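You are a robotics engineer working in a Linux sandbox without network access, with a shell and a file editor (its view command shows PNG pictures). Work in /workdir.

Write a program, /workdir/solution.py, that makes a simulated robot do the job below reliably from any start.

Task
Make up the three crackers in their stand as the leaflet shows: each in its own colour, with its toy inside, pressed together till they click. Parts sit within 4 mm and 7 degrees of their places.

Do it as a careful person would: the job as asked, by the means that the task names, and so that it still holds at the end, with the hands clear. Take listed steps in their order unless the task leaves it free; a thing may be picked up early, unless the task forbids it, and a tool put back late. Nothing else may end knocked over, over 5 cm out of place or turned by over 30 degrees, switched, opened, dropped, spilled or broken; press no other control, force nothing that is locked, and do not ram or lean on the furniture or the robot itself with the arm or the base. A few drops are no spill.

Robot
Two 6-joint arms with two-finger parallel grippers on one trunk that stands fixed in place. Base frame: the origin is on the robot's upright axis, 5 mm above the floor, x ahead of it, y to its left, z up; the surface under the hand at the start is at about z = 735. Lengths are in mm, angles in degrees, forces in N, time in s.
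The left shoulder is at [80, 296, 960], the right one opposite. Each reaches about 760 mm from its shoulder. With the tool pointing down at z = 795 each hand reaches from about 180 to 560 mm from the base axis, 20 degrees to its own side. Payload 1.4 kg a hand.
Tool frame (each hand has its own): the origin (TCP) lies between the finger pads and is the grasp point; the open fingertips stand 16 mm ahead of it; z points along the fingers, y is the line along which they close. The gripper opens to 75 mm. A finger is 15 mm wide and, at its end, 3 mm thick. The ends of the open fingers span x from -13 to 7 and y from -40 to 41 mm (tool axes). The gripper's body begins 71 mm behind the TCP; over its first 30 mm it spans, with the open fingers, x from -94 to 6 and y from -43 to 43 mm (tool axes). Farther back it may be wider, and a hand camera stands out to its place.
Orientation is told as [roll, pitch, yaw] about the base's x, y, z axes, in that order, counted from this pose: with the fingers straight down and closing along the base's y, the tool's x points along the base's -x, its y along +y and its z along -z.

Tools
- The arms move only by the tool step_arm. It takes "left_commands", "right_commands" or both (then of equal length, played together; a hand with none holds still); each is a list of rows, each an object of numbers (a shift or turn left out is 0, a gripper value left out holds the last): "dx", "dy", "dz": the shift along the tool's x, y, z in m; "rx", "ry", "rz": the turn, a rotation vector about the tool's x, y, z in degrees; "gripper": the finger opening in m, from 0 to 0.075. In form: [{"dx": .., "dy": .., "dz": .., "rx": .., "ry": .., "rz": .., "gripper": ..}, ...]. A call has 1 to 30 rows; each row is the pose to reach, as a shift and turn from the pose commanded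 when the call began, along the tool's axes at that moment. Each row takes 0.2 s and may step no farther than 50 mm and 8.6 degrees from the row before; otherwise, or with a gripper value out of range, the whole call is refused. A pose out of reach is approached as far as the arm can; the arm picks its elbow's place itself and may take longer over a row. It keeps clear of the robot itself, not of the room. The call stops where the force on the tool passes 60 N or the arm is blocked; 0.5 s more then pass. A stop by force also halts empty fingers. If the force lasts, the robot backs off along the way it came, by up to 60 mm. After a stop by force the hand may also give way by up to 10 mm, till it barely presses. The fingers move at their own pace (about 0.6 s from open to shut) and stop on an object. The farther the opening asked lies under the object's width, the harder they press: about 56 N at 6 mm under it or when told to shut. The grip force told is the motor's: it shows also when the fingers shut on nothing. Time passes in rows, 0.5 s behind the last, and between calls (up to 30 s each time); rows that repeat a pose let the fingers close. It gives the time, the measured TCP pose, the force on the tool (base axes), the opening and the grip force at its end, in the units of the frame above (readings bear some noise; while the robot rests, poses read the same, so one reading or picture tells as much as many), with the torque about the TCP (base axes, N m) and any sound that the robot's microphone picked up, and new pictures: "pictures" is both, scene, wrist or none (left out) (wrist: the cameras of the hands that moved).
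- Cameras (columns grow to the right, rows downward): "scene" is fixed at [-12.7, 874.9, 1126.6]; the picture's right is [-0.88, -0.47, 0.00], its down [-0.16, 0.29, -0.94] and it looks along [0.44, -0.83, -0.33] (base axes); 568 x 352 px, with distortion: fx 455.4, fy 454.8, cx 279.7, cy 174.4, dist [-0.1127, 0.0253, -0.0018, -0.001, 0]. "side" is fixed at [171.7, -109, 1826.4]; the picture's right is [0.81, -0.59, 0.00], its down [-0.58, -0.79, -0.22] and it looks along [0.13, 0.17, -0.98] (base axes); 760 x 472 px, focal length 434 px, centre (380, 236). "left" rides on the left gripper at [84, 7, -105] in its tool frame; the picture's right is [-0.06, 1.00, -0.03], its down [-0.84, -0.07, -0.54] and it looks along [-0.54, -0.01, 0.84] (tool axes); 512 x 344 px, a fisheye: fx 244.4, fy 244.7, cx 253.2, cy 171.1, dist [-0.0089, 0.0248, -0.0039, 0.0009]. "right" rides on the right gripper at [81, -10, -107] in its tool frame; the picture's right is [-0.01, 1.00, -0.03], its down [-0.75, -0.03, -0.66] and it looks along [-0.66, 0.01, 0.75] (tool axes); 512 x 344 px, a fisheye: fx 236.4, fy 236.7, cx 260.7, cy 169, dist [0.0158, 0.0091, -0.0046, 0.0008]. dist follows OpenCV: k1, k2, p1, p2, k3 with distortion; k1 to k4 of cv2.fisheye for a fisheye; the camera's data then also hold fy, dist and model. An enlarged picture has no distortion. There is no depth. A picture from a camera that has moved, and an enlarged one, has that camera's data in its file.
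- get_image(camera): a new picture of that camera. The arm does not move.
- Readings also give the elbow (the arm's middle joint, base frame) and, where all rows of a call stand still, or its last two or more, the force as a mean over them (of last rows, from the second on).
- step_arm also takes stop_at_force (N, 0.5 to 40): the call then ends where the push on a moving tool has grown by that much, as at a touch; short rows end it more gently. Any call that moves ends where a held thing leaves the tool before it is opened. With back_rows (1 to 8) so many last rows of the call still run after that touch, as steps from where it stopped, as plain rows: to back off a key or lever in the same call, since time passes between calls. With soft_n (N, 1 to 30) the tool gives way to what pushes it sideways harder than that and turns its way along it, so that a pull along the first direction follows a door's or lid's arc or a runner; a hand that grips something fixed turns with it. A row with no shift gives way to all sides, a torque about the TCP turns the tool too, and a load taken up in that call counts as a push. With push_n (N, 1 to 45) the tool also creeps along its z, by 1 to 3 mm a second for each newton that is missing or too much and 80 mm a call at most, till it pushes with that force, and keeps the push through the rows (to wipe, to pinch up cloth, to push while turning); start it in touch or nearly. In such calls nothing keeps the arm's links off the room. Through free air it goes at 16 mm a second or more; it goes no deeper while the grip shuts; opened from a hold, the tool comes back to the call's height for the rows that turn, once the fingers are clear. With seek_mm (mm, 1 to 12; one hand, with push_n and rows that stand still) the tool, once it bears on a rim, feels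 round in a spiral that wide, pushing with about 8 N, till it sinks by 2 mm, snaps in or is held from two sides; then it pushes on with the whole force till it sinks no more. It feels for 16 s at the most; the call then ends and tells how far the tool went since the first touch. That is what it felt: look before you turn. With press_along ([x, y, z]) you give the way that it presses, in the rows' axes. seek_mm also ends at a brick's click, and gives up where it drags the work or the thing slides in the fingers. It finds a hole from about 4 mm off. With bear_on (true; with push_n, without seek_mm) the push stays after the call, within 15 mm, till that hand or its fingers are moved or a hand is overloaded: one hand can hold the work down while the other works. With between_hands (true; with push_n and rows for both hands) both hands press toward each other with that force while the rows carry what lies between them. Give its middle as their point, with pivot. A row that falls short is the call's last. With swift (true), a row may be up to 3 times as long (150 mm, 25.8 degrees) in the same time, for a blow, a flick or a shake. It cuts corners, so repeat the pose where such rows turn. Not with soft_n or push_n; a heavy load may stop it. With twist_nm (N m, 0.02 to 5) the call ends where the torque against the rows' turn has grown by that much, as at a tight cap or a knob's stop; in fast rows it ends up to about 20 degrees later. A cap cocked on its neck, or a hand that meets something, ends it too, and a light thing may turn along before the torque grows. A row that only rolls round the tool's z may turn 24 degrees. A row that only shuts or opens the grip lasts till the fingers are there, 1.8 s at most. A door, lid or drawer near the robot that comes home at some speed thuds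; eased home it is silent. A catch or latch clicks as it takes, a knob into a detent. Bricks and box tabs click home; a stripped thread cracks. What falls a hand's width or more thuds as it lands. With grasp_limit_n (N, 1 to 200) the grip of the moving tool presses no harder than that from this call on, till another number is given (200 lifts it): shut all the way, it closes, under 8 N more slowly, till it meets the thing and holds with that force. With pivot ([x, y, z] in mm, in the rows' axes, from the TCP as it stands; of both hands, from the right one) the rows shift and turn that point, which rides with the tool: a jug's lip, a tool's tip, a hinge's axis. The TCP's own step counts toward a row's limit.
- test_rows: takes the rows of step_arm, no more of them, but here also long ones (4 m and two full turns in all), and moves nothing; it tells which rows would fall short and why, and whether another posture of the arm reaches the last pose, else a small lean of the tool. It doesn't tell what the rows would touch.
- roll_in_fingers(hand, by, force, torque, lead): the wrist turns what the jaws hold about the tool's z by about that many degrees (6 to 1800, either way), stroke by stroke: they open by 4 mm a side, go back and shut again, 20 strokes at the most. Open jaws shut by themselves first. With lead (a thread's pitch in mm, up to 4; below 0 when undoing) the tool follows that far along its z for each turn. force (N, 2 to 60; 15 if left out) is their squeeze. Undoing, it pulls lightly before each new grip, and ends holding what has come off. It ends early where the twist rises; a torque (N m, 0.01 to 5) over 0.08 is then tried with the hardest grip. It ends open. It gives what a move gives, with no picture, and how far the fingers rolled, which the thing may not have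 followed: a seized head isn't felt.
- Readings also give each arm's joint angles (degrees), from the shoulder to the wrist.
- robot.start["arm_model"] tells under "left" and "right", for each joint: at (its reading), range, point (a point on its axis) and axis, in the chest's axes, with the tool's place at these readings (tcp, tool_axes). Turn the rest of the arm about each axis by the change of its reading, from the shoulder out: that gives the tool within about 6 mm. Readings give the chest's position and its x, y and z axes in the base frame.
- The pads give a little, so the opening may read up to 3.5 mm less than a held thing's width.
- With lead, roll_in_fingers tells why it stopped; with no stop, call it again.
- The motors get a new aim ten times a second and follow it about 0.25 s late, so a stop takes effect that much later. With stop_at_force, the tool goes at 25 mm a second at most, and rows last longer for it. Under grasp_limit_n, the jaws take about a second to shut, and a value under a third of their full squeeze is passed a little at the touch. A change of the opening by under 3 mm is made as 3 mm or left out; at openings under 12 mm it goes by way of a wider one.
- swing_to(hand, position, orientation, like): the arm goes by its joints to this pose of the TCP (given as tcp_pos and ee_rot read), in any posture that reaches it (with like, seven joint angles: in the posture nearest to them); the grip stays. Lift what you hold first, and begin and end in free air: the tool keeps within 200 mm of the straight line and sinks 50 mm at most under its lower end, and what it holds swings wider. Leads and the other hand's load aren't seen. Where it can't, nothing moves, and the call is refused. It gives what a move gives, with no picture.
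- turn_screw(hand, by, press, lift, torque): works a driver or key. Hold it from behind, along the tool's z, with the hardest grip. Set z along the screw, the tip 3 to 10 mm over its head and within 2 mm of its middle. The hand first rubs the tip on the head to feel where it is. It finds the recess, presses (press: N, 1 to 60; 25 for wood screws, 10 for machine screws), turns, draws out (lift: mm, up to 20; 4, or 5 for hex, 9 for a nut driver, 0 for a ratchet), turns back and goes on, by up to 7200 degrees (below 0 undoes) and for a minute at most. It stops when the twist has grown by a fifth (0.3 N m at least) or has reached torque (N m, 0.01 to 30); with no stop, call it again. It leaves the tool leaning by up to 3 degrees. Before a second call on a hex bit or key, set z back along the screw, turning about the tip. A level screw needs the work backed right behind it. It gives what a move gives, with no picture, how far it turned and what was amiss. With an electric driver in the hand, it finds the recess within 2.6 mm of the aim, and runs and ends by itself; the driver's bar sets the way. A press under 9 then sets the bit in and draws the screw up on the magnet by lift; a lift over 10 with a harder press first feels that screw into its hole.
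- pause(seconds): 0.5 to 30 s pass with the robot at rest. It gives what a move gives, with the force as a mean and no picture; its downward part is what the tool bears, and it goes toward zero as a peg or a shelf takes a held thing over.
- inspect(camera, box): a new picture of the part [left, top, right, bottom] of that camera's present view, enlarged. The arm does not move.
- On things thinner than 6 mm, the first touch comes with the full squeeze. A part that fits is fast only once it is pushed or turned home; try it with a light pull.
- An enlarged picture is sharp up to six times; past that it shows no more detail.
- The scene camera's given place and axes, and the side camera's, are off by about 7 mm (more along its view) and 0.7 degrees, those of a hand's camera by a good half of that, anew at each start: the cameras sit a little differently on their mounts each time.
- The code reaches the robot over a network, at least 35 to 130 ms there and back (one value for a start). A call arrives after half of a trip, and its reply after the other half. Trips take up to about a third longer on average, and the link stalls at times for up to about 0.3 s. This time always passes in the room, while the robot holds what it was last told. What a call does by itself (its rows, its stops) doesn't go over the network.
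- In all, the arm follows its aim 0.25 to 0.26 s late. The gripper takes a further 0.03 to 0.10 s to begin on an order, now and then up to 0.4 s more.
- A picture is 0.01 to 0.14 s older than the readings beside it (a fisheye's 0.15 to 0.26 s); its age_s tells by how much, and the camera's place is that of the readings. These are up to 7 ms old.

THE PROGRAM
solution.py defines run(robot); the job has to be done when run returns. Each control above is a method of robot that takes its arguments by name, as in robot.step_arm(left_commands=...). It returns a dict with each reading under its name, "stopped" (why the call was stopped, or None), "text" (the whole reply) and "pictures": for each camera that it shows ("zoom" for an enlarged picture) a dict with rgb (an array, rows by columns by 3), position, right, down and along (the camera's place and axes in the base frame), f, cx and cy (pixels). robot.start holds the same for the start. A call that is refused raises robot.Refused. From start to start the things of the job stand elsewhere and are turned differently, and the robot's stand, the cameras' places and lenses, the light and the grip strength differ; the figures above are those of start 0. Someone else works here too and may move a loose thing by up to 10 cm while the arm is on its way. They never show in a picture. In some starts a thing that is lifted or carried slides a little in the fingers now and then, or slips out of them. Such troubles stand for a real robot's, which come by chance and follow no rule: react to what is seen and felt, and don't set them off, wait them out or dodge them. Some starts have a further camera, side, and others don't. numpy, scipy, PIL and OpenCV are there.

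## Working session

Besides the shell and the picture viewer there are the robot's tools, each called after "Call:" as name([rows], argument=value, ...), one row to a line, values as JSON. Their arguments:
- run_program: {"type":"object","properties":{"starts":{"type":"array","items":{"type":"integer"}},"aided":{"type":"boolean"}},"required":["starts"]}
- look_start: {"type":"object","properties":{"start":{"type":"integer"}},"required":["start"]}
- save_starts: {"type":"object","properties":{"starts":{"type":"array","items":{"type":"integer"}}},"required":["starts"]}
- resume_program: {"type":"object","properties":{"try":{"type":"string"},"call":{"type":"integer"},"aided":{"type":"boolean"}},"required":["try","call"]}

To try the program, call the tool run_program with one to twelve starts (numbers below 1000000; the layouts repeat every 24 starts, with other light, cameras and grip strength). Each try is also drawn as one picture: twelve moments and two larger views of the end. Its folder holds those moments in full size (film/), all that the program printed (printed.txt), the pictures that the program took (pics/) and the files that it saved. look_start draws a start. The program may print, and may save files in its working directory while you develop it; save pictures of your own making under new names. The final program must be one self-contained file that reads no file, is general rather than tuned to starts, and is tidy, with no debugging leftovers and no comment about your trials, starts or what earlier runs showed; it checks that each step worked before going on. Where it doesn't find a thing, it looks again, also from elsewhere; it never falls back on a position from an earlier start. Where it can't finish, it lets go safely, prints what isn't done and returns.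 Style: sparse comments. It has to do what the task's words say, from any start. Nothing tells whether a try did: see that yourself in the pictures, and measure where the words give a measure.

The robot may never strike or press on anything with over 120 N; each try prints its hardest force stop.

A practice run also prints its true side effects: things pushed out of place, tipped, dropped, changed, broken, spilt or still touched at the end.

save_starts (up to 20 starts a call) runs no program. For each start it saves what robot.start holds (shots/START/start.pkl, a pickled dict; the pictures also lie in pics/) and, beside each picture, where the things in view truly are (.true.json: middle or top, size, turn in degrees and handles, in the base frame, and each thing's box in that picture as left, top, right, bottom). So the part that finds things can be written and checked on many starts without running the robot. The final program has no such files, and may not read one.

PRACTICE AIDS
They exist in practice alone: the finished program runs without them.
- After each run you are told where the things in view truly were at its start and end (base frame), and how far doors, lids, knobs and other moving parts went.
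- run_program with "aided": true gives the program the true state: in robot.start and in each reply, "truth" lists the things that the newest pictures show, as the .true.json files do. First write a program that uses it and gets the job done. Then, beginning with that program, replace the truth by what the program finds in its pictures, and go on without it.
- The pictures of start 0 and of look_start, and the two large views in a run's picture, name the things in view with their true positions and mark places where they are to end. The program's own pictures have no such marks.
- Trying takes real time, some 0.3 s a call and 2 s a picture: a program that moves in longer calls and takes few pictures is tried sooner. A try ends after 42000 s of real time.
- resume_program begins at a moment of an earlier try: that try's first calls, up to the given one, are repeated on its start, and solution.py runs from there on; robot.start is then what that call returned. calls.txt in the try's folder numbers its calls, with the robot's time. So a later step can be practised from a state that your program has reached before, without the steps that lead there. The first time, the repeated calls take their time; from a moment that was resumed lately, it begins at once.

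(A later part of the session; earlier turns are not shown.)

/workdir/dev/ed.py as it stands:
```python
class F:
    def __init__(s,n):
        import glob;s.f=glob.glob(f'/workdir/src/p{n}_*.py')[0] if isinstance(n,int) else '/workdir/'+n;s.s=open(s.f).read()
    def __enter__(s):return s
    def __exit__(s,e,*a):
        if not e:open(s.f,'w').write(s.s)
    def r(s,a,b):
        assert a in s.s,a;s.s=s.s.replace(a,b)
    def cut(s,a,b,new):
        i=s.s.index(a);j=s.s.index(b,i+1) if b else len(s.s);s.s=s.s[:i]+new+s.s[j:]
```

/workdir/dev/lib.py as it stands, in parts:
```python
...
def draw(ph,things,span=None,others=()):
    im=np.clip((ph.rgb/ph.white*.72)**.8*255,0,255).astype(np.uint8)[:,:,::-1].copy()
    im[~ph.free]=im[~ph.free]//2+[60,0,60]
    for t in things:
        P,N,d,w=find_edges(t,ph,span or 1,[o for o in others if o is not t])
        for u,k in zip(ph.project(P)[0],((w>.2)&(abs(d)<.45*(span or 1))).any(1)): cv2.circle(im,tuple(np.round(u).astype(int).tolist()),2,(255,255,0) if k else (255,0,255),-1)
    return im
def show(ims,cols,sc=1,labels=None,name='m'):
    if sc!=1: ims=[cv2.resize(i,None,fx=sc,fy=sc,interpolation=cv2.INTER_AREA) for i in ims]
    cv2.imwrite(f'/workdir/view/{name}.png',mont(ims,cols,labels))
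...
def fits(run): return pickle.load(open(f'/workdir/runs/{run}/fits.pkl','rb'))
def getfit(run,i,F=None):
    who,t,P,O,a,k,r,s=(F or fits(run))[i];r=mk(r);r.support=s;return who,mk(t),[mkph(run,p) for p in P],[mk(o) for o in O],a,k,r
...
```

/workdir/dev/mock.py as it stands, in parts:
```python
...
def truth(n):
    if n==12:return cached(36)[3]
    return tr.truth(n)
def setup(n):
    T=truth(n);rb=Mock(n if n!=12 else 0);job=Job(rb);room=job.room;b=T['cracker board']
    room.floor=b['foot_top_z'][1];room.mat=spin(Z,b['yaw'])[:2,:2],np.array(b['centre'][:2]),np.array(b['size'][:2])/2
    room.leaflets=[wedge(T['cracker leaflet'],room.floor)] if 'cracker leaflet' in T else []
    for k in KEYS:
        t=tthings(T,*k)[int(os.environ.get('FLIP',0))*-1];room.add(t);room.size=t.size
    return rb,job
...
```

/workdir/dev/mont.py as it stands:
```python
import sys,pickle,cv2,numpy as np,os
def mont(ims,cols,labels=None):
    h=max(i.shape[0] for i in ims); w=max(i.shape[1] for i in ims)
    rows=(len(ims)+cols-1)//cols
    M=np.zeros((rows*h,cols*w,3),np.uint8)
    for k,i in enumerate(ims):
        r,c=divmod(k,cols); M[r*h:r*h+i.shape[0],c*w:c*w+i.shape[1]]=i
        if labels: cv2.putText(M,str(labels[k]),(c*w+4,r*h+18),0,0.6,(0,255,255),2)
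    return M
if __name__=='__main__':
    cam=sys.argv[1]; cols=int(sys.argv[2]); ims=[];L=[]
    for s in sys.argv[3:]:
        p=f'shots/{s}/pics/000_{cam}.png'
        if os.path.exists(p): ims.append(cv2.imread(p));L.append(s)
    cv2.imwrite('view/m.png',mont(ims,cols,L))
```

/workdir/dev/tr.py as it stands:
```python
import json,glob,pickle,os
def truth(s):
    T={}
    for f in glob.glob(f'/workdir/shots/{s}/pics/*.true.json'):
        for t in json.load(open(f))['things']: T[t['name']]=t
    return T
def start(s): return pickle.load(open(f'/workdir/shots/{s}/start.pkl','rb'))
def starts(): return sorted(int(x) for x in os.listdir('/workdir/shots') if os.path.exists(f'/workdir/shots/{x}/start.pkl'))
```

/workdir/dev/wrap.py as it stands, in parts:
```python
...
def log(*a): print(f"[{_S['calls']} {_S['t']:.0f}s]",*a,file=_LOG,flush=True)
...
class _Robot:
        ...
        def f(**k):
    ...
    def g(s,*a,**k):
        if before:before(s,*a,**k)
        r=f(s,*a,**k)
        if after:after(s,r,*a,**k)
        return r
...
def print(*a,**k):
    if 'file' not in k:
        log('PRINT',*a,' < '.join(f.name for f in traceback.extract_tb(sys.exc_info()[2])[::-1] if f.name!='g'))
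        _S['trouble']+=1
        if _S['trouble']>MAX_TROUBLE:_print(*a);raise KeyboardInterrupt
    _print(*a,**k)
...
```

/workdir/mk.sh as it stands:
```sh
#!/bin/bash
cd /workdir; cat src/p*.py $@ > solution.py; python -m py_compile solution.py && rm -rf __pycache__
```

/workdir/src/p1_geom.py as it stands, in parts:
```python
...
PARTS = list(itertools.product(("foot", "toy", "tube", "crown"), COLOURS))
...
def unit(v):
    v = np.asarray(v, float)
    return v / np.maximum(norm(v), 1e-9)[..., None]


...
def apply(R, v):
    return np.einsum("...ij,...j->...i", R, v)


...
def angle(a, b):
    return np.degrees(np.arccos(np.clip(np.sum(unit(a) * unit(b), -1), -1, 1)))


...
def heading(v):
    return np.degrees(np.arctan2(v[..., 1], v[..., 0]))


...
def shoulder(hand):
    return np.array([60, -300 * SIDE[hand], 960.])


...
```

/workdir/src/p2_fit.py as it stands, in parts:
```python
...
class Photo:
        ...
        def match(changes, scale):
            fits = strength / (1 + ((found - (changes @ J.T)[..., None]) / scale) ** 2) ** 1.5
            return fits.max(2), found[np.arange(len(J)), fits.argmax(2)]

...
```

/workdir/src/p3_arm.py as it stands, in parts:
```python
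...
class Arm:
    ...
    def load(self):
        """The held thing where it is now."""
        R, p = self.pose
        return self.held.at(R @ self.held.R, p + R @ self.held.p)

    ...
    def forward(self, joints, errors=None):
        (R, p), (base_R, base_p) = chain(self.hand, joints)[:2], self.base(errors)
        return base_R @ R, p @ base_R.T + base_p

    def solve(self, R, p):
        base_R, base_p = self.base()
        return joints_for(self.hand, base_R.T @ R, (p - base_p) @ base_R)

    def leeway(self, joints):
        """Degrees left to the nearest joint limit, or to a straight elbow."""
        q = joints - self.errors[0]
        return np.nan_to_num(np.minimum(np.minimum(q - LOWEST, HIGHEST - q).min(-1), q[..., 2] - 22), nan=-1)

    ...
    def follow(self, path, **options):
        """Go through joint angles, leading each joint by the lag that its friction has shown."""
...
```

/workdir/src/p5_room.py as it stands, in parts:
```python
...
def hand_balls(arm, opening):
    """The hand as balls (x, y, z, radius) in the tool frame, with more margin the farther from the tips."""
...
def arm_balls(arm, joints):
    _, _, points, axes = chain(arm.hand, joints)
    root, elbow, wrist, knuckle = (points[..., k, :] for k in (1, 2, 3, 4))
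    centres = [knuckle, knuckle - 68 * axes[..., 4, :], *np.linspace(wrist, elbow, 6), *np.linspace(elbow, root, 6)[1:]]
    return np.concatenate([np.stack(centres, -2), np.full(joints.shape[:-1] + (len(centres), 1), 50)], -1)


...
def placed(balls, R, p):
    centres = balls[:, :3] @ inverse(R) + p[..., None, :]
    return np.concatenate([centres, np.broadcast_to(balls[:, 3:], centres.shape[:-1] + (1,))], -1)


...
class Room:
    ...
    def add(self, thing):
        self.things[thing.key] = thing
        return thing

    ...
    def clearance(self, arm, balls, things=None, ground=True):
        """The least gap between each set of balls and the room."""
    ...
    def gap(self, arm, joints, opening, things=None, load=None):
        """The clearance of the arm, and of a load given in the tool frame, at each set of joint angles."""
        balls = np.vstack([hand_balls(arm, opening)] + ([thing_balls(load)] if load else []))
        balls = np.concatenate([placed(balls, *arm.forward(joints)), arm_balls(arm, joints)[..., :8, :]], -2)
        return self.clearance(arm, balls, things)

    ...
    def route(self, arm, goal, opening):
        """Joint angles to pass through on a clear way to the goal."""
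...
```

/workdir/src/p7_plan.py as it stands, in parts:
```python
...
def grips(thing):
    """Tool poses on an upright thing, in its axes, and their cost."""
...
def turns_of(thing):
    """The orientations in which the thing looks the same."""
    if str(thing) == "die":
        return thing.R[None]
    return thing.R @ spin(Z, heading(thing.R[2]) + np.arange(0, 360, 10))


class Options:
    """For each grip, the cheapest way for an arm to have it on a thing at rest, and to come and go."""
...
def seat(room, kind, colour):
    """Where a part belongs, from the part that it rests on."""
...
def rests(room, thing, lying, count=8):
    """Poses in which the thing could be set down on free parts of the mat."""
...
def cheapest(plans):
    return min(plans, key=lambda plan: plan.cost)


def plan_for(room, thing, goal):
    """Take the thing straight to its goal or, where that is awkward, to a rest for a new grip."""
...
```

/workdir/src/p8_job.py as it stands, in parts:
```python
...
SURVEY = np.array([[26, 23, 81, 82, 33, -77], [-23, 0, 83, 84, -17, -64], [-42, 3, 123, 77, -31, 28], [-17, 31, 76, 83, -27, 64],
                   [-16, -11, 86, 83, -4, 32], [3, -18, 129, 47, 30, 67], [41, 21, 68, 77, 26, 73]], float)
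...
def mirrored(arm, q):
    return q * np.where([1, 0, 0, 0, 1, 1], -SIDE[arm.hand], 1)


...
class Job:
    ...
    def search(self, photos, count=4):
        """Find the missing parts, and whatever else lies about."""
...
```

```bash
cd /workdir/dev && python - <<'P'
from ed import F
with F(8) as f:
    f.cut("SURVEY = ","PARK = ","""SURVEY = np.array([[26, 23, 81, 82, 33, -77], [-23, 0, 83, 84, -17, -64], [-42, 3, 123, 77, -31, 28],
                   [-17, 31, 76, 83, -27, 64], [-10, 35, 36, 84, 8, -25], [-16, -11, 86, 83, -4, 32],
                   [3, -18, 129, 47, 30, 67], [2, 36, 42, 84, -8, 20], [41, 21, 68, 77, 26, 73]], float)
""")
P
python - <<'P'
from lib import *
import mock
out=[]
for n in range(24):
    rb,job=mock.setup(n);g=[]
    for q,arm in itertools.product(SURVEY,job.arms):
        g.append(job.room.gap(arm,np.linspace(arm.joints,mirrored(arm,q),10),75).min());arm.follow(mirrored(arm,q))
    out.append(g)
print(np.min(out,0).round().reshape(-1,2).T)
P
(python mock.py 9 15 16 17 & python mock.py 18 19 20 21; wait)
```

```text
[[ 87. 225.  73.  74. 175. 221. 132. 132. 218.]
 [111. 137.  73.  74. 131. 173. 130. 121. 118.]]
9 12 cpu 65 calls 347 t 715 fo4 fo4 fo4 to4 to8 to16 tu5 T20/7 tu7 T15/3 tu10 T15/3 cr5 T30/13 cr5 T20/7 cr8 T20/7
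18 12 cpu 76 calls 397 t 805 fo4 fo4 fo5 to4 to5 to18* to11 tu5 T35/18 tu6 T25/11 tu13* tu5 T30/16 cr5 T45/23 cr6 T30/15 cr18* cr5 T40/21
15 12 cpu 63 calls 344 t 679 fo4 fo4 fo4 to5 to5 to12 tu5 T20/6 tu5 T10/1 tu6 T15/3 cr7 T25/10 cr7 T15/3 cr11 T15/3
19 12 cpu 61 calls 350 t 710 fo4 fo4 fo4 to4 to4 to9 tu5 T20/5 tu9 T10/1 tu14 T20/7 cr5 T25/10 cr7 T15/3 cr7 T25/11
16 12 cpu 71 calls 346 t 690 fo4 fo4 fo4 to4 to5 to7 tu6 T20/4 tu6 T10/1 tu9 T15/3 cr6 T15/3 cr7 T15/3 cr11 T15/3
20 12 cpu 72 calls 372 t 768 fo4 fo4 fo5 to5 to5 to22* to17 tu7 T15/3 tu6 T15/3 tu13 T20/7 cr8 T20/7 cr9 T15/3 cr14* cr5 T30/13
17 12 cpu 67 calls 364 t 756 fo4 fo4 fo4 to5 to6 to10 tu7 T20/6 tu7 T10/1 tu15* tu4 T15/3 cr7 T20/7 cr7 T20/7 cr8 T20/7
21 12 cpu 69 calls 346 t 694 fo4 fo4 fo4 to4 to5 to7 tu5 T20/4 tu6 T10/1 tu8 T15/3 cr6 T15/3 cr7 T15/3 cr14 T10/1
```

```bash
cd /workdir/dev && python - <<'P'
from lib import *
import mock
rb,job=mock.setup(12);room=job.room
for t in room.things.values():print(t,t.p,round(heading(t.axis)),round(angle(t.axis,Z)),end=' | ')
print(room.mat,room.leaflets,room.floor)
t=room.things['tube','red'];gR,gp,c=grips(t)
for arm in room.arms:
    turns=turns_of(t);R,p=turns@gR[:,None],t.p+apply(turns,gp[:,None])
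    J=np.array([arm.solve(R,p+s) for s in (0,Z*40,-R[...,2]*55)]);lw=arm.leeway(J);print(arm.hand,(lw>3).sum((1,2)),(lw.min(0)>3).sum(),np.isfinite(J[0,...,2]).sum(),np.nanmax(J[0,...,2]))
    k=np.nonzero(lw.min(0)>3);g=room.gap(arm,J[0][k],52);o=np.argsort(-g)[:4]
    for i in o:print(g[i],J[0][k][i],angle(R[k][i][:,2],-Z))
P
ls ../runs | grep -i start36
```

```text
stand [ 379. -127.  754.] 0 0 | red foot [473.  87. 778.] 0 0 | green foot [ 280. -426.  778.] 0 0 | blue foot [358. 120. 778.] 0 0 | die [ 203. -369.  754.] 0 0 | bell [ 407. -360.  758.] 0 0 | toadstool [ 195. -469.  757.] 0 0 | red tube [704.  67. 758.] -117 90 | green tube [334. 193. 766.] 90 90 | blue tube [420. 245. 758.] -5 90 | red crown [ 294. -514.  763.] -136 100 | green crown [384.  62. 778.] 0 0 | blue crown [ 277. -336.  767.] 176 90 | (array([[-0.19,  0.98],
       [-0.98, -0.19]]), array([ 362., -143.]), array([367.5, 134. ])) [(array([[-0.84,  0.19,  0.5 ],
       [-0.22, -0.97,  0.  ],
       [ 0.22,  0.97, -0.  ],
       [ 0.  ,  0.  ,  1.  ]]), array([-103.85,  357.85,   70.15, 1011.  ]))] 743.0
left [ 832 1007  980] 768 866 77.1928270709536
-0.3319611048337623 [-22.24  79.32  40.53  21.25   3.38  93.39] 39.999999999999986
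-0.331961104833876 [-16.85  83.42  32.1   25.95   6.75 -82.39] 39.99999999999999
-0.331961104833876 [-20.58  80.14  38.84  22.2    4.42  94.68] 39.999999999999986
-0.331961104833876 [-23.9   78.77  41.66  20.61   2.33  92.09] 39.999999999999986
right [271 455 915] 267 394 59.81194436342592
-18.633526675573094 [ 35.72  99.91  26.73 -22.71  10.55 -71.34] 77.29999377197734
-19.183349893510254 [ 34.77  96.24  27.15 -13.5    7.15 -63.03] 71.25276274896248
-20.051891399427575 [ 29.29  97.57  33.25 -29.76 -16.07 -63.81] 80.15344806016591
-20.508625760173203 [ 30.95  96.14  26.51 -12.86  -7.94 -56.1 ] 71.25276274896248
006_start36
```

```bash
cd /workdir/dev && (python mock.py 12 10 & python mock.py 22 23; wait)
```

```text
22 12 cpu 70 calls 349 t 707 fo4 fo4 fo4 to4 to4 to8 tu5 T20/5 tu5 T10/1 tu6 T15/3 cr6 T15/3 cr7 T20/7 cr17 T15/3
12 8 cpu 93 calls 219 t 437 fo4 fo4 fo4 to4 to4 to17* to8 tu7 T15/3 tu8 T15/3 neither hand can take the red tube['step']
10 12 cpu 66 calls 341 t 691 fo4 fo4 fo4 to4 to4 to7 tu5 T20/6 tu6 T10/1 tu5 T15/3 cr6 T20/7 cr9 T15/3 cr5 T20/7
23 11 cpu 125 calls 334 t 664 fo4 fo4 fo4 to4 to8 to10 tu7 T20/6 tu7 T20/6 tu14* tu5 T20/5 cr6 T20/7 cr6 T20/7 cr15* no clear way for the right arm['step', 'set_down', 'travel', 'route']
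```

```bash
cd /workdir/dev && python - <<'P'
from lib import *
import mock
rb,job=mock.setup(12);room=job.room
t=room.things['tube','red'];gR,gp,c=grips(t);arm=room.arms[0]
print(t.radius,t.size,mock.truth(12)['red cracker tube'])
o=Options(room,arm,t,gR,gp);print(np.isfinite(o.cost).sum(),o.cost.min(),o.gap.max())
turns=turns_of(t);R,p=turns@gR[:,None],t.p+apply(turns,gp[:,None])
J=arm.solve(R,p);k=np.nonzero(arm.leeway(J)>3);g=room.gap(arm,J[k],60);print(g.max(),(g>1.2).sum())
for k in PARTS[:6]:room.add(seat(room,*k))
p=plan_for(room,t,seat(room,*t.key));print(p.cost,p.final)
put=[Options(room,a,seat(room,*t.key),gR,gp,rise=60) for a in room.arms];print([x.cost.min() for x in put]);print(seat(room,*t.key).p)
for k in PARTS[7:9]:room.add(seat(room,*k))
put=[Options(room,a,seat(room,*t.key),gR,gp,rise=60) for a in room.arms];print([x.cost.min() for x in put])
p=plan_for(room,t,seat(room,*t.key));print(p.cost,p.final,[r.p for r in rests(room,t,False)],len(rests(room,t,True,4)))
ln=np.array([x for h in range(4) for d in range(2) for x in range(-180,180,10)])
print('take',sorted(set(ln[np.isfinite(o.cost)].tolist())));print('put',[sorted(set(ln[np.isfinite(x.cost)].tolist())) for x in put])
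P
```

```text
23.278846153846157 1.0346153846153847 {'name': 'red cracker tube', 'centre': [704.0, 67.0, 758.0], 'size': [47.0, 45.0, 88.0], 'yaw': -27.0, 'tilt': 90, 'foot_top_z': [729.0, 788.0]}
0 inf -9.0
-2.9031115435800205 0
inf True
[np.float64(2.18890514483086), np.float64(2.0778468724080943)]
[448.81 -68.22 854.05]
[np.float64(2.18890514483086), np.float64(2.0778468724080943)]
inf True [array([500.  , 150.  , 786.97]), array([340.  , 180.  , 786.97]), array([410.  , 170.  , 786.97]), array([ 370.  , -420.  ,  786.97]), array([ 400.  , -310.  ,  786.97]), array([ 230.  , -440.  ,  786.97]), array([490.  ,  80.  , 786.97]), array([310.  , -10.  , 786.97])] 24
take []
put [[-70, -60, -50, -40, -30, -20, 20, 30, 40, 50, 60, 70, 80, 90], [-70, -60, -50, -40, -30, -20, -10, 0, 10, 20, 30, 40, 50, 60, 70, 80, 90]]
```

```bash
cd /workdir/dev && python - <<'P'
from lib import *
import mock
rb,job=mock.setup(12);room=job.room
t=room.things['tube','red'];gR,gp,c=grips(t);arm=room.arms[0]
turns=turns_of(t);R,p=turns@gR[:,None],t.p+apply(turns,gp[:,None])
J=arm.solve(R,p);k=np.nonzero(arm.leeway(J)>3);q=J[k]
H=placed(hand_balls(arm,60),*arm.forward(q));A=arm_balls(arm,q)[:,:8]
gh=room.clearance(arm,H);ga=room.clearance(arm,A);print(gh.max(),ga.max(),(gh>1.2).sum(),(ga>1.2).sum())
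for i in np.argsort(-np.minimum(gh,ga))[:3]:
    B=np.vstack([H[i],A[i]]);g=room.clearance(arm,B[:,None]);print(q[i],angle(R[k][i][:,2],-Z),gh[i],ga[i],g.argmin(),len(H[i]),B[g.argmin()])
print(angle(R[k][...,2],-Z).min(), heading(t.axis))
P
python - <<'P'
import cv2,glob
print(glob.glob('/workdir/runs/006_start36/*')[:6],glob.glob('/workdir/shots/36/pics/*png'))
P
```

```text
-2.9031115435800205 101.11779666367352 0 348
[-22.24  79.32  40.53  21.25   3.38  93.39] 39.999999999999986 -2.9031115435800205 85.945406784282 0 119 [688.27  80.25 732.7    1.61]
[-23.9   78.77  41.66  20.61   2.33  92.09] 39.999999999999986 -2.9031115435801342 68.37693160559658 0 119 [680.75  65.5  732.7    1.61]
[-25.58  78.45  42.29  20.25   1.28  90.79] 39.999999999999986 -2.9031115435801342 50.811109875515626 0 119 [673.24  50.75 732.7    1.61]
39.999999999999986 -117.0
['/workdir/runs/006_start36/film', '/workdir/runs/006_start36/calls.txt', '/workdir/runs/006_start36/solution.py', '/workdir/runs/006_start36/printed.txt', '/workdir/runs/006_start36/pics', '/workdir/runs/006_start36/log.pkl'] []
```

```bash
cd /workdir/dev && python - <<'P'
from ed import F
with F(7) as f:
    f.r("def plan_for(room, thing, goal):","def plan_for(room, thing, least=CLEAR):")
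    f.r("""    grip_R, grip_p, cost = grips(thing)
    cost = cost + room.rng""","""    (grip_R, grip_p, cost), goal = grips(thing), seat(room, *thing.key)
    cost = cost + room.rng""")
    f.r("""    takes = [Options(room, arm, thing, grip_R, grip_p) for arm in room.arms]
    puts = [""","""    takes = [Options(room, arm, thing, grip_R, grip_p, least=least) for arm in room.arms]
    puts = [""")
    f.r("np.minimum(take.cost, put.cost) < 30","np.minimum(take.cost, put.cost) < max(30, take.cost.min() + 5)")
    f.r("Take the thing straight to its goal or","Take the thing straight to its seat or")
    f.r("least=1.2","least=CLEAR")
    f.r("BACK_OFF = 55\n","BACK_OFF = 55\nCLEAR, GRAZING = 1.2, -2.5\n")
with F(8) as f:
    f.r("least=-2)","least=GRAZING)")
    f.r("""        plan = cheapest(plan_for(room, thing, seat(room, *thing.key)) for thing in things)
""","""        plan = cheapest(plan_for(room, thing) for thing in things)
        if np.isinf(plan.cost):
            plan = cheapest(plan_for(room, thing, GRAZING) for thing in things)
""")
P
sed -i 's/^    try:$/    RT=job.room.route\n    def route(a,g,o):\n        try:return RT(a,g,o)\n        except Trouble:\n            out.append("NOWAY");pickle.dump((job.room,a,g,o),open(f"\/tmp\/noway{n}.pkl","wb"));raise\n    job.room.route=route\n    try:/' mock.py
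sed -i 's/pickle.dump((job.room,a,g,o)/del job.room.route;pickle.dump((job.room,a,g,o)/' mock.py
(python mock.py 12 & python mock.py 23; wait)
python - <<'P'
from lib import *
from mock import Mock
room,a,g,o=pickle.load(open('/tmp/noway23.pkl','rb'))
print(a.hand,a.joints,g,o,room.gap(a,np.array([a.joints,g]),o,load=a.held),a.forward(np.array([a.joints,g]))[1])
for q in a.joints,g:
    R,p=a.forward(q);J=a.solve(R,p+Z*np.arange(0,120,15)[:,None]);print(room.gap(a,J,o,load=a.held),a.leeway(J))
for i in range(3):
    try:print(len(room.route(a,g,o)))
    except Trouble:print('no')
P
```

```text
23 11 cpu 136 calls 334 t 664 fo4 fo4 fo4 to4 to8 to10 tu7 T20/6 tu7 T20/6 tu14* tu5 T20/5 cr6 T20/7 cr6 T20/7 cr15* NOWAY no clear way for the right arm['step', 'set_down', 'travel', 'route', 'route']
12 12 cpu 153 calls 376 t 756 fo4 fo4 fo4 to4 to4 to17* to8 tu7 T15/3 tu8 T15/3 tu33 T15/3 cr4 T20/6 cr6 T20/7 cr12* cr5 T10/1
right [ -1.61  30.81 108.22  24.39 -36.44 -61.74] [64.72 69.5  39.47 31.67  2.72  4.86] 44 [37.95 37.41] [[ 471.56 -243.87  821.84]
 [ 338.45  274.2   821.3 ]]
[ 37.95  52.95  67.95  82.95  97.95 112.95 127.95 142.95] [51.56 51.56 51.56 51.56 51.41 48.27 45.1  41.9 ]
[37.41 52.41 67.41 82.41 94.25   nan   nan   nan] [17.47 14.94 11.56  6.76 -2.13 -1.   -1.   -1.  ]
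3
3
2
```

```bash
cd /workdir/dev && python - <<'P'
from ed import F
with F(5) as f:
    f.r("""        for margin, spread in (25, 18), (15, 30), (8, 45):
            nodes.append(ends[0] + rng.random((150, 1)) * (ends[1] - ends[0]) + rng.normal(0, spread, (150, 6)))
            q = np.vstack(nodes[1:])
""","""        for margin, (spread, count) in itertools.product((25, 15, 8), ((18, 150), (30, 40), (40, 90))):
            q = np.vstack(nodes + [ends[0] + rng.random((count, 1)) * (ends[1] - ends[0]) + rng.normal(0, spread, (count, 6))])
""")
    f.r("""        nodes = [ends] + [arm.solve(R, p + Z * up - unit((p - shoulder(arm.hand)) * [1, 1, 0]) * back)
                          for up, back in ((50, 0), (110, 0), (60, 60), (120, 80), (200, 60))]
""","""        nodes = [arm.solve(R, p + Z * up - unit((p - shoulder(arm.hand)) * [1, 1, 0]) * back)
                 for up, back in ((50, 0), (110, 0), (60, 60), (120, 80), (200, 60), (140, 200), (240, 200))]
""")
P
python - <<'P'
from lib import *
from mock import Mock
room,a,g,o=pickle.load(open('/tmp/noway23.pkl','rb'))
for i in range(10):
    t0=time.time()
    try:print(len(room.route(a,g,o)),'%.1f'%(time.time()-t0),end='; ')
    except Trouble:print('no')
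P
cd ..; ./mk.sh dev/wrap.py
```

```text
3 0.7; 3 1.0; 2 0.9; 3 0.6; 3 1.1; 3 0.4; 3 1.1; 2 1.0; 3 0.7; 3 0.8; 
```

Call:
run_program(starts=[34,36,32,47], aided=true)

```text
start 34: the program ran to its end; ended at 1558 s after 1045 calls; force stops 0; side effects: none; picture: runs/016_start34/film.png
truly, at the start (base frame, mm): cracker stand middle [399.0, -66.0, 763.0], turned -88.0 degrees; red cracker foot middle [356.0, 187.0, 788.0], turned -9.0 degrees; wooden die middle [408.0, -379.0, 764.0], turned 175.0 degrees; green cracker foot middle [307.0, 267.0, 788.0], turned -132.0 degrees; little brass bell middle [351.0, -231.0, 767.0], turned 179.0 degrees; blue cracker foot middle [246.0, -125.0, 788.0], turned -135.0 degrees; toy toadstool middle [409.0, -282.0, 767.0], turned 97.0 degrees; red cracker tube middle [261.0, 85.0, 776.0], turned 157.0 degrees; red cracker crown middle [244.0, -262.0, 776.0], turned 75.0 degrees; green cracker tube middle [537.0, 232.0, 776.0], turned -176.0 degrees; green cracker crown middle [301.0, -376.0, 776.0], turned -67.0 degrees; blue cracker tube middle [457.0, 242.0, 776.0], turned 167.0 degrees; blue cracker crown middle [310.0, -303.0, 776.0], turned -109.0 degrees; cracker board middle [364.0, -44.0, 748.0], turned -102.0 degrees; cracker leaflet middle [696.0, -90.0, 876.0], turned -107.0 degrees
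truly, at the end (base frame, mm): cracker stand middle [399.0, -66.0, 763.0], turned -88.0 degrees; red cracker foot middle [403.0, 29.0, 796.0], turned -17.0 degrees; wooden die middle [403.0, 29.0, 843.0], turned -88.0 degrees; green cracker foot middle [406.0, -65.0, 796.0], turned 110.0 degrees; little brass bell middle [406.0, -66.0, 847.0], turned 32.0 degrees; blue cracker foot middle [409.0, -161.0, 796.0], turned 147.0 degrees; toy toadstool middle [417.0, -161.0, 847.0], turned 116.0 degrees; red cracker tube middle [403.0, 29.0, 867.0], turned 81.0 degrees; red cracker crown middle [403.0, 29.0, 938.0], turned -167.0 degrees; green cracker tube middle [406.0, -65.0, 867.0], turned 71.0 degrees; green cracker crown middle [406.0, -65.0, 938.0], turned 172.0 degrees; blue cracker tube middle [409.0, -161.0, 867.0], turned 64.0 degrees; blue cracker crown middle [409.0, -161.0, 938.0], turned 164.0 degrees; brass candle cup middle [395.0, -558.0, 768.0], turned -102.0 degrees; brass candle cup middle [377.0, -642.0, 768.0], turned -102.0 degrees; brass candle cup middle [464.0, -572.0, 768.0], turned -101.0 degrees
Looking again: the green crown and the green tube do not show together.
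All three crackers are made up.

start 36: the program ran to its end; ended at 3207 s after 2099 calls; force stops 0; side effects: none; picture: runs/016_start36/film.png
truly, at the start (base frame, mm): cracker stand middle [379.0, -127.0, 754.0], turned -136.0 degrees; red cracker foot middle [473.0, 87.0, 778.0], turned -62.0 degrees; wooden die middle [203.0, -369.0, 754.0], turned 115.0 degrees; green cracker foot middle [280.0, -426.0, 778.0], turned -64.0 degrees; little brass bell middle [407.0, -360.0, 758.0], turned 110.0 degrees; blue cracker foot middle [358.0, 120.0, 778.0], turned 31.0 degrees; toy toadstool middle [195.0, -469.0, 757.0], turned -152.0 degrees; red cracker tube middle [704.0, 67.0, 758.0], turned -27.0 degrees; red cracker crown middle [294.0, -514.0, 763.0], turned -46.0 degrees; green cracker tube middle [334.0, 193.0, 766.0], turned -180.0 degrees; green cracker crown middle [384.0, 62.0, 778.0], turned 9.0 degrees; blue cracker tube middle [420.0, 245.0, 758.0], turned 85.0 degrees; blue cracker crown middle [277.0, -336.0, 767.0], turned -94.0 degrees; cracker board middle [362.0, -143.0, 739.0], turned -101.0 degrees; cracker leaflet middle [595.0, -285.0, 868.0], turned -103.0 degrees; brass candle cup middle [381.0, -687.0, 759.0], turned -98.0 degrees
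truly, at the end (base frame, mm): cracker stand middle [379.0, -127.0, 754.0], turned -136.0 degrees; red cracker foot middle [449.0, -68.0, 786.0], turned 76.0 degrees; wooden die middle [367.0, -417.0, 754.0], turned -10.0 degrees; green cracker foot middle [383.0, -132.0, 786.0], turned -12.0 degrees; little brass bell middle [385.0, -134.0, 835.0], turned 164.0 degrees; blue cracker foot middle [319.0, -195.0, 786.0], turned -77.0 degrees; red cracker tube middle [341.0, 175.0, 766.0], turned -1.0 degrees; red cracker crown middle [294.0, -514.0, 763.0], turned -46.0 degrees; green cracker tube middle [383.0, -132.0, 854.0], turned 73.0 degrees; green cracker crown middle [335.0, 80.0, 767.0], turned 47.0 degrees; blue cracker tube middle [319.0, -194.0, 855.0], turned 40.0 degrees; blue cracker crown middle [277.0, -336.0, 767.0], turned -94.0 degrees; brass candle cup middle [381.0, -687.0, 759.0], turned -98.0 degrees; brass candle cup middle [449.0, -698.0, 759.0], turned -97.0 degrees; brass candle cup middle [369.0, -772.0, 759.0], turned -98.0 degrees
Looking again: the green foot is not where it was.
Looking again: a toy is nowhere to be seen.
Looking again: the red tube does not go in.
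Not in place: die, red tube, red crown, green crown, blue crown.
                                      ^^^^^^^^^^^^^^^^^^^^^^^
KeyboardInterrupt

start 32: the program ran to its end; ended at 1424 s after 946 calls; force stops 0; side effects: none; picture: runs/016_start32/film.png
truly, at the start (base frame, mm): cracker stand middle [438.0, 139.0, 750.0], turned 79.0 degrees; red cracker foot middle [586.0, 203.0, 770.0], turned 178.0 degrees; wooden die middle [369.0, -80.0, 751.0], turned -64.0 degrees; green cracker foot middle [287.0, 456.0, 774.0], turned 142.0 degrees; little brass bell middle [567.0, -134.0, 754.0], turned 76.0 degrees; blue cracker foot middle [514.0, 64.0, 774.0], turned -92.0 degrees; toy toadstool middle [355.0, -239.0, 754.0], turned -135.0 degrees; red cracker tube middle [499.0, 468.0, 762.0], turned -44.0 degrees; red cracker crown middle [422.0, -228.0, 763.0], turned 140.0 degrees; green cracker tube middle [406.0, 335.0, 762.0], turned -164.0 degrees; green cracker crown middle [439.0, -109.0, 763.0], turned 18.0 degrees; blue cracker tube middle [295.0, 386.0, 762.0], turned 137.0 degrees; blue cracker crown middle [522.0, -220.0, 763.0], turned -2.0 degrees; cracker board middle [422.0, 117.0, 736.0], turned -84.0 degrees
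truly, at the end (base frame, mm): cracker stand middle [439.0, 139.0, 750.0], turned 79.0 degrees; red cracker foot middle [416.0, 51.0, 782.0], turned 111.0 degrees; wooden die middle [415.0, 51.0, 827.0], turned 79.0 degrees; green cracker foot middle [433.0, 140.0, 782.0], turned 152.0 degrees; little brass bell middle [433.0, 140.0, 831.0], turned 96.0 degrees; blue cracker foot middle [449.0, 229.0, 782.0], turned -74.0 degrees; toy toadstool middle [450.0, 227.0, 830.0], turned -127.0 degrees; red cracker tube middle [416.0, 51.0, 850.0], turned 120.0 degrees; red cracker crown middle [416.0, 51.0, 917.0], turned 178.0 degrees; green cracker tube middle [433.0, 140.0, 850.0], turned 108.0 degrees; green cracker crown middle [433.0, 140.0, 917.0], turned -147.0 degrees; blue cracker tube middle [449.0, 229.0, 850.0], turned 103.0 degrees; blue cracker crown middle [449.0, 229.0, 917.0], turned -130.0 degrees
All three crackers are made up.

start 47: the program ran to its end; ended at 1917 s after 1265 calls; force stops 0; side effects: none; picture: runs/016_start47/film.png
truly, at the start (base frame, mm): cracker stand middle [450.0, -50.0, 764.0], turned 94.0 degrees; red cracker foot middle [367.0, 198.0, 786.0], turned -76.0 degrees; wooden die middle [333.0, -242.0, 764.0], turned -58.0 degrees; green cracker foot middle [279.0, 51.0, 786.0], turned 140.0 degrees; little brass bell middle [396.0, -232.0, 768.0], turned -136.0 degrees; blue cracker foot middle [450.0, 178.0, 786.0], turned 108.0 degrees; toy toadstool middle [555.0, -366.0, 757.0], turned 140.0 degrees; red cracker tube middle [507.0, 492.0, 767.0], turned 105.0 degrees; red cracker crown middle [465.0, -259.0, 776.0], turned 156.0 degrees; green cracker tube middle [312.0, 379.0, 775.0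], turned -53.0 degrees; green cracker crown middle [243.0, -465.0, 767.0], turned 77.0 degrees; blue cracker tube middle [438.0, 333.0, 775.0], turned 113.0 degrees; blue cracker crown middle [260.0, -181.0, 776.0], turned 145.0 degrees; cracker board middle [386.0, 14.0, 750.0], turned -95.0 degrees; cracker leaflet middle [689.0, -49.0, 878.0], turned -91.0 degrees
truly, at the end (base frame, mm): cracker stand middle [451.0, -49.0, 764.0], turned 94.0 degrees; red cracker foot middle [451.0, -133.0, 794.0], turned -82.0 degrees; wooden die middle [449.0, -133.0, 835.0], turned 93.0 degrees; green cracker foot middle [445.0, -49.0, 794.0], turned 114.0 degrees; little brass bell middle [446.0, -49.0, 839.0], turned -132.0 degrees; blue cracker foot middle [440.0, 35.0, 794.0], turned 105.0 degrees; toy toadstool middle [440.0, 35.0, 838.0], turned -22.0 degrees; red cracker tube middle [451.0, -133.0, 857.0], turned 124.0 degrees; red cracker crown middle [451.0, -133.0, 919.0], turned -136.0 degrees; green cracker tube middle [445.0, -49.0, 857.0], turned 105.0 degrees; green cracker crown middle [445.0, -49.0, 919.0], turned 175.0 degrees; blue cracker tube middle [440.0, 35.0, 857.0], turned 95.0 degrees; blue cracker crown middle [440.0, 35.0, 919.0], turned -175.0 degrees; brass candle cup middle [477.0, -515.0, 769.0], turned -90.0 degrees; brass candle cup middle [473.0, -603.0, 769.0], turned -92.0 degrees
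Looking again: the blue foot is not where it was.
Looking again: a foot is nowhere to be seen.
Looking again: a foot is nowhere to be seen.
All three crackers are made up.
                                      ^^^^^^^^^^^^^^^^^^^^^^^
KeyboardInterrupt
```

```bash
cd /workdir/dev && python sm.py 016
```

```text
016_start32  | gFo e | bFo e | rFo* e | rFo e | bell e | toad e | die e | bTu e T Ts21 | gTu e Ts21 | rTu e Ts24 | bCr ee Ts39 | rCr e Ts33 | gCr ee(#316 locate 0.51) Ts36 !!@946 All three crackers are made up.  END real 1519 cpu 184 t1424
016_start34  | rFo e | bFo e | gFo ee | bell (#85 locate 0.54)e | toad e | die ee | rTu e Ts21 | bTu eee T T [0.6, 2.8, 0.2] Ts21 | gTu e Ts21 | gCr (#269 locate 0.41)(#270 locate 0.00)(#272 locate 0.38)(#273 locate 0.39) !!@709 the green crown and the green tube do not show together. compare < sight < place < step < worke | gCr e Ts21 | bCr* e | bCr e Ts24 | rCr e Ts12 !!@1045 All three crackers are made up.  END real 1700 cpu 227 t1558
016_start36  | gFo (#16 grasp 0.08) !!@85 the green foot is not where it was. grasp < step < work REFUSED swing_to it found no way there; nothing moved t257 | gFo ee | bFo e | rFo e | bell e | toad e !!@407 a toy is nowhere to be seen. step < work | die* e | die ee | gTu e Ts18 | bTu (#200 locate 0.00)(#201 locate 0.00)eee T T T T | rTu (#264 feel 0.51)(#265 feel 0.35)(#266 feel 0.33)(#267 feel 0.36)(#268 feel 0.20)(#269 feel 0.24)(#270 feel 0.19)(#271 feel 0.25)(#272 feel 0.30)(#273 feel 0.18)(#276 locate 0.00)(#277 locate 0.00)eeeeeee !!@1037 the red tube does not go in. insert < place < step < worke | rFo e | die* e | die* e | die* e | die* e | die* e | die* e | die* e | die* e | die* e | die* e | die* e | die* e | die* e | die* e | die* e | die* e | die* e | die* e | die* e | die* e | die*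 e | die* e | die* e | die* e | die* e | die* e | die* e | die* e | die* e | die* e | die* e | die* e | die* e | die* e | die* e | die* e | die* e | die* e | die* e | die* e | die* e | die* e !!@2099 Not in place: die, red tube, red crown, green crown, blue crown.  END real 3231 cpu 370 t3207
016_start47  | gFo ee | bFo (#38 grasp 0.00) !!@132 the blue foot is not where it was. grasp < step < work | rFo e !!@238 a foot is nowhere to be seen. step < work !!@294 a foot is nowhere to be seen. step < work | bFo e | bell e | toad (#107 locate 0.00)(#108 locate 0.00)(#112 locate 0.00)(#113 locate 0.00)e(#118 locate 0.00)(#119 locate 0.00)(#124 locate 0.00)(#125 locate 0.00)e(#130 locate 0.00)(#131 locate 0.00)e(#136 locate 0.00)(#137 locate 0.00)e(#142 locate 0.00)(#143 locate 0.00)(#148 locate 0.00)(#149 locate 0.00)e(#154 locate 0.00)(#155 locate 0.00)e(#160 locate 0.00)(#161 locate 0.00)e(#166 locate 0.00)(#167 locate 0.00) [7.7, 0.0, 0.4] | toad e | die e | gTu (#220 locate 0.46)(#221 locate 0.49)e Ts15 | bTu (#253 feel 0.54)e Ts21 | rTu* e | rTu eee Ts18 | gCr e Ts21 | bCr e Ts24(#377 locate 0.39)(#378 locate 0.44) | rCr* e | rCr e Ts30 !!@1265 All three crackers are made up.  END real 1973 cpu 278 t1917
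```

```bash
cd /workdir/dev && cat > lg.py <<'P'
import sys,re
run,a,b=sys.argv[1],int(sys.argv[2]),int(sys.argv[3]);skip=sys.argv[4] if len(sys.argv)>4 else 'STEP'
for l in open(f'/workdir/runs/{run}/log.txt'):
    m=re.match(r'\[(\d+) (\d+)s\] +(.*)',l)
    if m and a<=int(m[1])<=b and not re.search(skip,m[3]):
        l=re.sub(r' +',' ',m[3]).replace('[ ','[').replace(' ]',']').replace('. ',' ').replace('.]',']').replace(' n1 ',' ').replace('locate ','').replace('.0,',',').replace('.0]',']').replace('fit#','#')
        print(m[1],l[:int(sys.argv[5]) if len(sys.argv)>5 else 170])
P
grep -n 'GRASP\|TAMP' ../runs/016_start36/log.txt | sed -n '9,17p' | cut -c1-100; python lg.py 016_start36 640 800 'STEP|fit#|press [0-9] |press 1|lower'
```

```text
265:[552 823s] == GRASP green tube left cost 6.9 final True lean 10 open 65
299:[594 912s] == TAMP green tube
323:[624 953s] == GRASP blue tube left cost 8.3 final True lean 13 open 65
388:[704 1074s] == TAMP blue tube
408:[747 1133s] == TAMP blue tube
428:[790 1189s] == TAMP blue tube
446:[830 1245s] == TAMP blue tube
465:[872 1300s] == GRASP red tube left cost 40.5 final True lean 40 open 54
611:[1129 1660s] == GRASP red foot left cost 5.5 final True lean 29 open 65
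642 sight [2.8 58.3 1.6] [-0.6 1.5 58.3] TRUE [-1 1 57.8] tilt 1 base [318, -195, 786] 0 lean 78 watch [262 26 83]
654 sight [1.9 14.5 0.8] [-2 0.3 14.5] TRUE [-2 1 13.8] tilt 1 base [318, -195, 786] 0 lean 79 watch [263 27 82]
665 ease 1.0 [4.8 9.5 1.6] F [-0.6 1 2.2]
668 sight [1.2 9.1 1] [0.8 -0 9.1] TRUE [1 -1 7.8] tilt 1 base [319, -196, 787] 2 lean 81 watch [263 26 82]
672 sight [1.2 17.7 0.2] [1.2 -0.6 17.7] TRUE [1 -1 16.8] tilt 0 base [319, -195, 786] 0 lean 80 watch [263 26 82]
683 ease 1.0 [2.5 8.1 1] F [-1 1.6 1.8]
686 sight [1.2 8.6 0.7] [0.9 -0.3 8.6] TRUE [1 0 7.8] tilt 1 base [319, -196, 786] 1 lean 81 watch [263 26 82]
692 sight [1 18.2 0] [0.4 -0.9 18.2] TRUE [0 0 16.8] tilt 0 base [319, -196, 786] 0 lean 80 watch [263 27 82]
694 ease 1.0 [0.8 3 0] F [-0.5 0.5 1.4]
697 sight [0.4 2.6 0.2] [0.1 -0.2 2.6] TRUE [0 0 1.8] tilt 0 base [319, -196, 786] 0 lean 80 watch [263 27 82]
702 final [0.2 1.6 0.1]
702 CHECK blue tube False clicked False TRUE [0 0 0.8] tilt 0 base [319, -196, 786] 0
704 == TAMP blue tube
730 tamping right lean 10 [21.1 6.9 111.3 55 1.9 -1]
745 final [0.5 1.7 0.1]
745 CHECK blue tube False clicked False TRUE [0 1 0.8] tilt 0 base [319, -196, 786] 0
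747 == TAMP blue tube
773 tamping right lean 6 [21.3 11.3 106.5 60.4 2.7 2.8]
788 final [0.3 1.1 0.1]
788 CHECK blue tube False clicked False TRUE [0 1 0.8] tilt 0 base [319, -196, 786] 0
790 == TAMP blue tube
```

```bash
cd /workdir/dev && python lg.py 016_start36 704 745 'STEP|locate' 90 | awk 'NR<5||NR%2==0'; grep -n 'SOUND' ../runs/016_start36/log.txt; python lg.py 016_start36 862 1040 'STEP|locate|lower|press|feel' 150 | head -24
```

```text
704 == TAMP blue tube
708 #239 tamp blue tube s0.87 d[-0.2 0.5 0.1] a0.2 tilt0.1
720 #240 tamp blue tube s0.92 d[-0.3 0 -0.2] a0.0 tilt0.1
730 tamping right lean 10 [21.1 6.9 111.3 55 1.9 -1]
732 press 6 [-4.6 -1.2 -5] tilt 0.8 F [-2.9 -0.4 0.5] gap 42.2
734 press 12 [-6.1 -3.1 -12.1] tilt 1.6 F [-0.2 0.2 1.2] gap 42.2
736 press 10 [-3.1 -2.1 -17.7] tilt 1.1 F [-2.5 -0.8 -0.3] gap 42.2
738 press 2 [3.8 0.9 -9.3] tilt 1.4 F [-0.6 -0.4 -0.8] gap 42.2
745 final [0.5 1.7 0.1]
308:[610 933s] SOUND heard: snap
870 final [0.6 1.6 0]
870 CHECK blue tube True clicked False TRUE [0 0 0.8] tilt 0 base [319, -194, 786] 0
872 == GRASP red tube left cost 40.5 final True lean 40 open 54
875 #263 grasp red tube s0.97 d[-1 1.1 -0.6] a0.2 tilt90.1
884 grasped True gap 44.8 of 46.7 [0.5 0.1 0.5]
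894 sight [3.4 54.9 2.6] [1.8 -0.8 54.9] TRUE [2 -1 54.8] tilt 3 base [449, -68, 786] 0 lean 94 watch [300 19 105]
896 #280 check_toy die n2 s1.00 d[0 2 -1.1] a0.9 tilt0.5
906 sight [0.7 18.1 0.4] [0.7 -0.1 18.1] TRUE [1 0 17.8] tilt 0 base [449, -68, 786] 0 lean 94 watch [300 19 107]
917 ease 1.0 [7.5 16.4 4] F [-1.1 3 3.9]
920 sight [7.4 17.5 3.7] [1.7 -4.2 17.4] TRUE [2 -4 16.8] tilt 4 base [449, -68, 786] 0 lean 96 watch [301 19 104]
927 sight [0.5 17.5 0.1] [-0.3 -0.4 17.5] TRUE [0 0 16.8] tilt 0 base [449, -68, 786] 0 lean 94 watch [301 19 107]
938 ease 1.0 [8.4 17 4.4] F [-1 1.6 5.8]
941 sight [8.5 17.4 4.3] [2.4 -4.5 17.3] TRUE [2 -4 16.8] tilt 5 base [449, -68, 786] 0 lean 96 watch [301 19 103]
947 sight [0.1 17.5 0.2] [0 0.1 17.5] TRUE [0 1 16.8] tilt 0 base [449, -68, 786] 0 lean 94 watch [301 19 107]
958 ease 1.0 [8.2 16.7 4] F [-1.4 1.9 6.5]
961 sight [8.2 17.3 3.8] [2.6 -4.5 17.2] TRUE [2 -4 16.8] tilt 4 base [449, -68, 786] 0 lean 96 watch [301 19 104]
965 sight [0.9 17.8 0.4] [0.7 0 17.8] TRUE [1 0 16.8] tilt 0 base [449, -68, 786] 0 lean 94 watch [301 19 107]
976 ease 1.0 [8.6 17.1 4.4] F [-1.1 1.9 6.8]
979 sight [8.6 17.6 4.3] [3 -4.4 17.5] TRUE [3 -4 16.8] tilt 5 base [449, -68, 786] 0 lean 97 watch [301 19 104]
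983 sight [1.1 17.6 0.2] [0.2 1.1 17.6] TRUE [0 1 16.8] tilt 1 base [449, -68, 786] 0 lean 94 watch [301 19 108]
994 ease 1.0 [8.2 16.4 4] F [-1.6 1.9 7.1]
997 sight [8.6 17.5 3.9] [2.3 -5.1 17.4] TRUE [2 -4 16.8] tilt 5 base [449, -68, 786] 0 lean 96 watch [301 19 103]
1005 sight [0.1 17.5 0.3] [-0.2 0.1 17.5] TRUE [0 0 16.8] tilt 1 base [449, -68, 786] 0 lean 94 watch [301 19 107]
1016 ease 1.0 [6.9 16.6 3.8] F [-0.5 0.7 6.4]
```

```bash
cd /workdir/dev && python lg.py 016_start36 884 894 'STEP' 100; python lg.py 016_start36 0 1200 'STEP|fit#|press|lower|sight|ease|CHECK|final|GRASP|TAMP|tamping|grasped|SOUND|SET' 700 | grep -v SEARCH | cut -c1-520; python - <<'P'
from lib import *
run='016_start36';F=fits(run);ims=[]
for i in 240,264,290,292:
    who,t,P,O,a,k,r=getfit(run,i,F)
    ims.append(draw(P[0],[r]+[o for o in O if o.kind not in('toy','stand')],others=O+[r]))
show(ims,4,.6)
P
```

```text
884 grasped True gap 44.8 of 46.7 [0.5 0.1 0.5]
887 #264 feel red tube s0.51 d[3.2 12 1] a4.4 tilt92.7
887 #265 feel red tube s0.35 d[2.8 1.9 -2] a4.4 tilt71.5
887 #266 feel red tube s0.33 d[3.9 4.9 -3.5] a1.3 tilt104.0
887 #267 feel red tube s0.36 d[6.8 9.1 -0.8] a14.8 tilt67.9
887 #268 feel red tube s0.20 d[2.3 2.6 -0.9] a10.3 tilt128.5
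887 #269 feel red tube s0.24 d[4.5 8.9 0.2] a4.9 tilt86.2
887 #270 feel red tube s0.19 d[-2.1 -0.5 2.2] a3.0 tilt72.6
887 #271 feel red tube s0.25 d[14 0.3 -12.7] a1.7 tilt103.8
887 #272 feel red tube s0.30 d[3.7 1.3 -3] a5.9 tilt60.8
887 #273 feel red tube s0.18 d[-3.8 -5.2 1.6] a5.7 tilt126.1
894 #274 feel red tube s0.85 d[0.2 -1.6 -0.7] a3.2 tilt2.6
894 #275 red tube s0.85 d[0.3 -0 0] a0.2 tilt2.8
894 #276 red foot s0.00 d[0 0 0] a0.0 tilt0.0
894 #277 red foot s0.00 d[0 0 0] a0.0 tilt0.0
894 #278 red tube s0.94 d[-0.7 1.1 0.3] a0.6 tilt2.7
894 #279 red foot s0.93 d[0.2 -0.2 -0.3] a0.0 tilt0.0
894 sight [3.4 54.9 2.6] [1.8 -0.8 54.9] TRUE [2 -1 54.8] tilt 3 base [449, -68, 786] 0 lean 94 watch [3
82 THINGS stand [390 -128 753] t0 m0.75 | red foot [484 87 777] t0 m0.83 | blue tube [431 245 756] t90 m0.71 | green tube [345 193 765] t90 m0.60 | green foot [292 -427 777] t0 m0.52 | blue crown [288 -337 766] t91 m0.40 | red tube [717 67 756] t90 m0.62 | red crown [306 -515 763] t100 m0.40 | blue foot [369 120 776] t0 m0.38 | green crown [395 61 777] t1 m0.29 | bell [419 -361 757] t0 m0.80 | toadstool [207 -470 757] t0 m0.73 size 1.037 floor 742.5 done 0
85 PRINT Looking again: the green foot is not where it was grasp < step < work
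150 REFUSED swing_to it found no way there; nothing moved
160 THINGS stand [390 -129 753] t0 m0.00 | red foot [484 87 777] t0 m0.75 | blue tube [431 244 755] t89 m0.61 | green tube [345 193 765] t90 m0.57 | blue crown [289 -337 767] t91 m0.39 | red tube [717 67 756] t90 m0.67 | red crown [306 -515 763] t100 m0.42 | blue foot [369 120 776] t1 m0.46 | green crown [395 61 777] t2 m0.37 | bell [419 -361 757] t1 m0.69 | toadstool [207 -472 754] t2 m0.24 | green foot [352 -410 778] t0 m0.50 size 1.037 floor 742.5 done 0
407 PRINT Looking again: a toy is nowhere to be seen step < work
470 THINGS stand [390 -129 753] t0 m0.00 | blue tube [431 244 755] t89 m0.63 | green tube [345 193 766] t90 m0.58 | blue crown [288 -337 767] t91 m0.41 | red tube [716 67 757] t90 m0.67 | red crown [306 -515 763] t100 m0.45 | green crown [395 61 777] t1 m0.42 | die [215 -371 754] t0 m0.68 size 1.037 floor 742.5 done 5
1037 PRINT Looking again: the red tube does not go in insert < place < step < work
1129 THINGS stand [391 -129 753] t0 m0.00 | blue crown [289 -337 766] t91 m0.39 | red crown [306 -515 763] t100 m0.42 | red tube [351 175 766] t90 m0.72 | red foot [462 -47 790] t49 m0.57 | green crown [346 80 765] t91 m0.50 | die [450 -15 773] t90 m0.56 size 1.037 floor 742.5 done 6
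```

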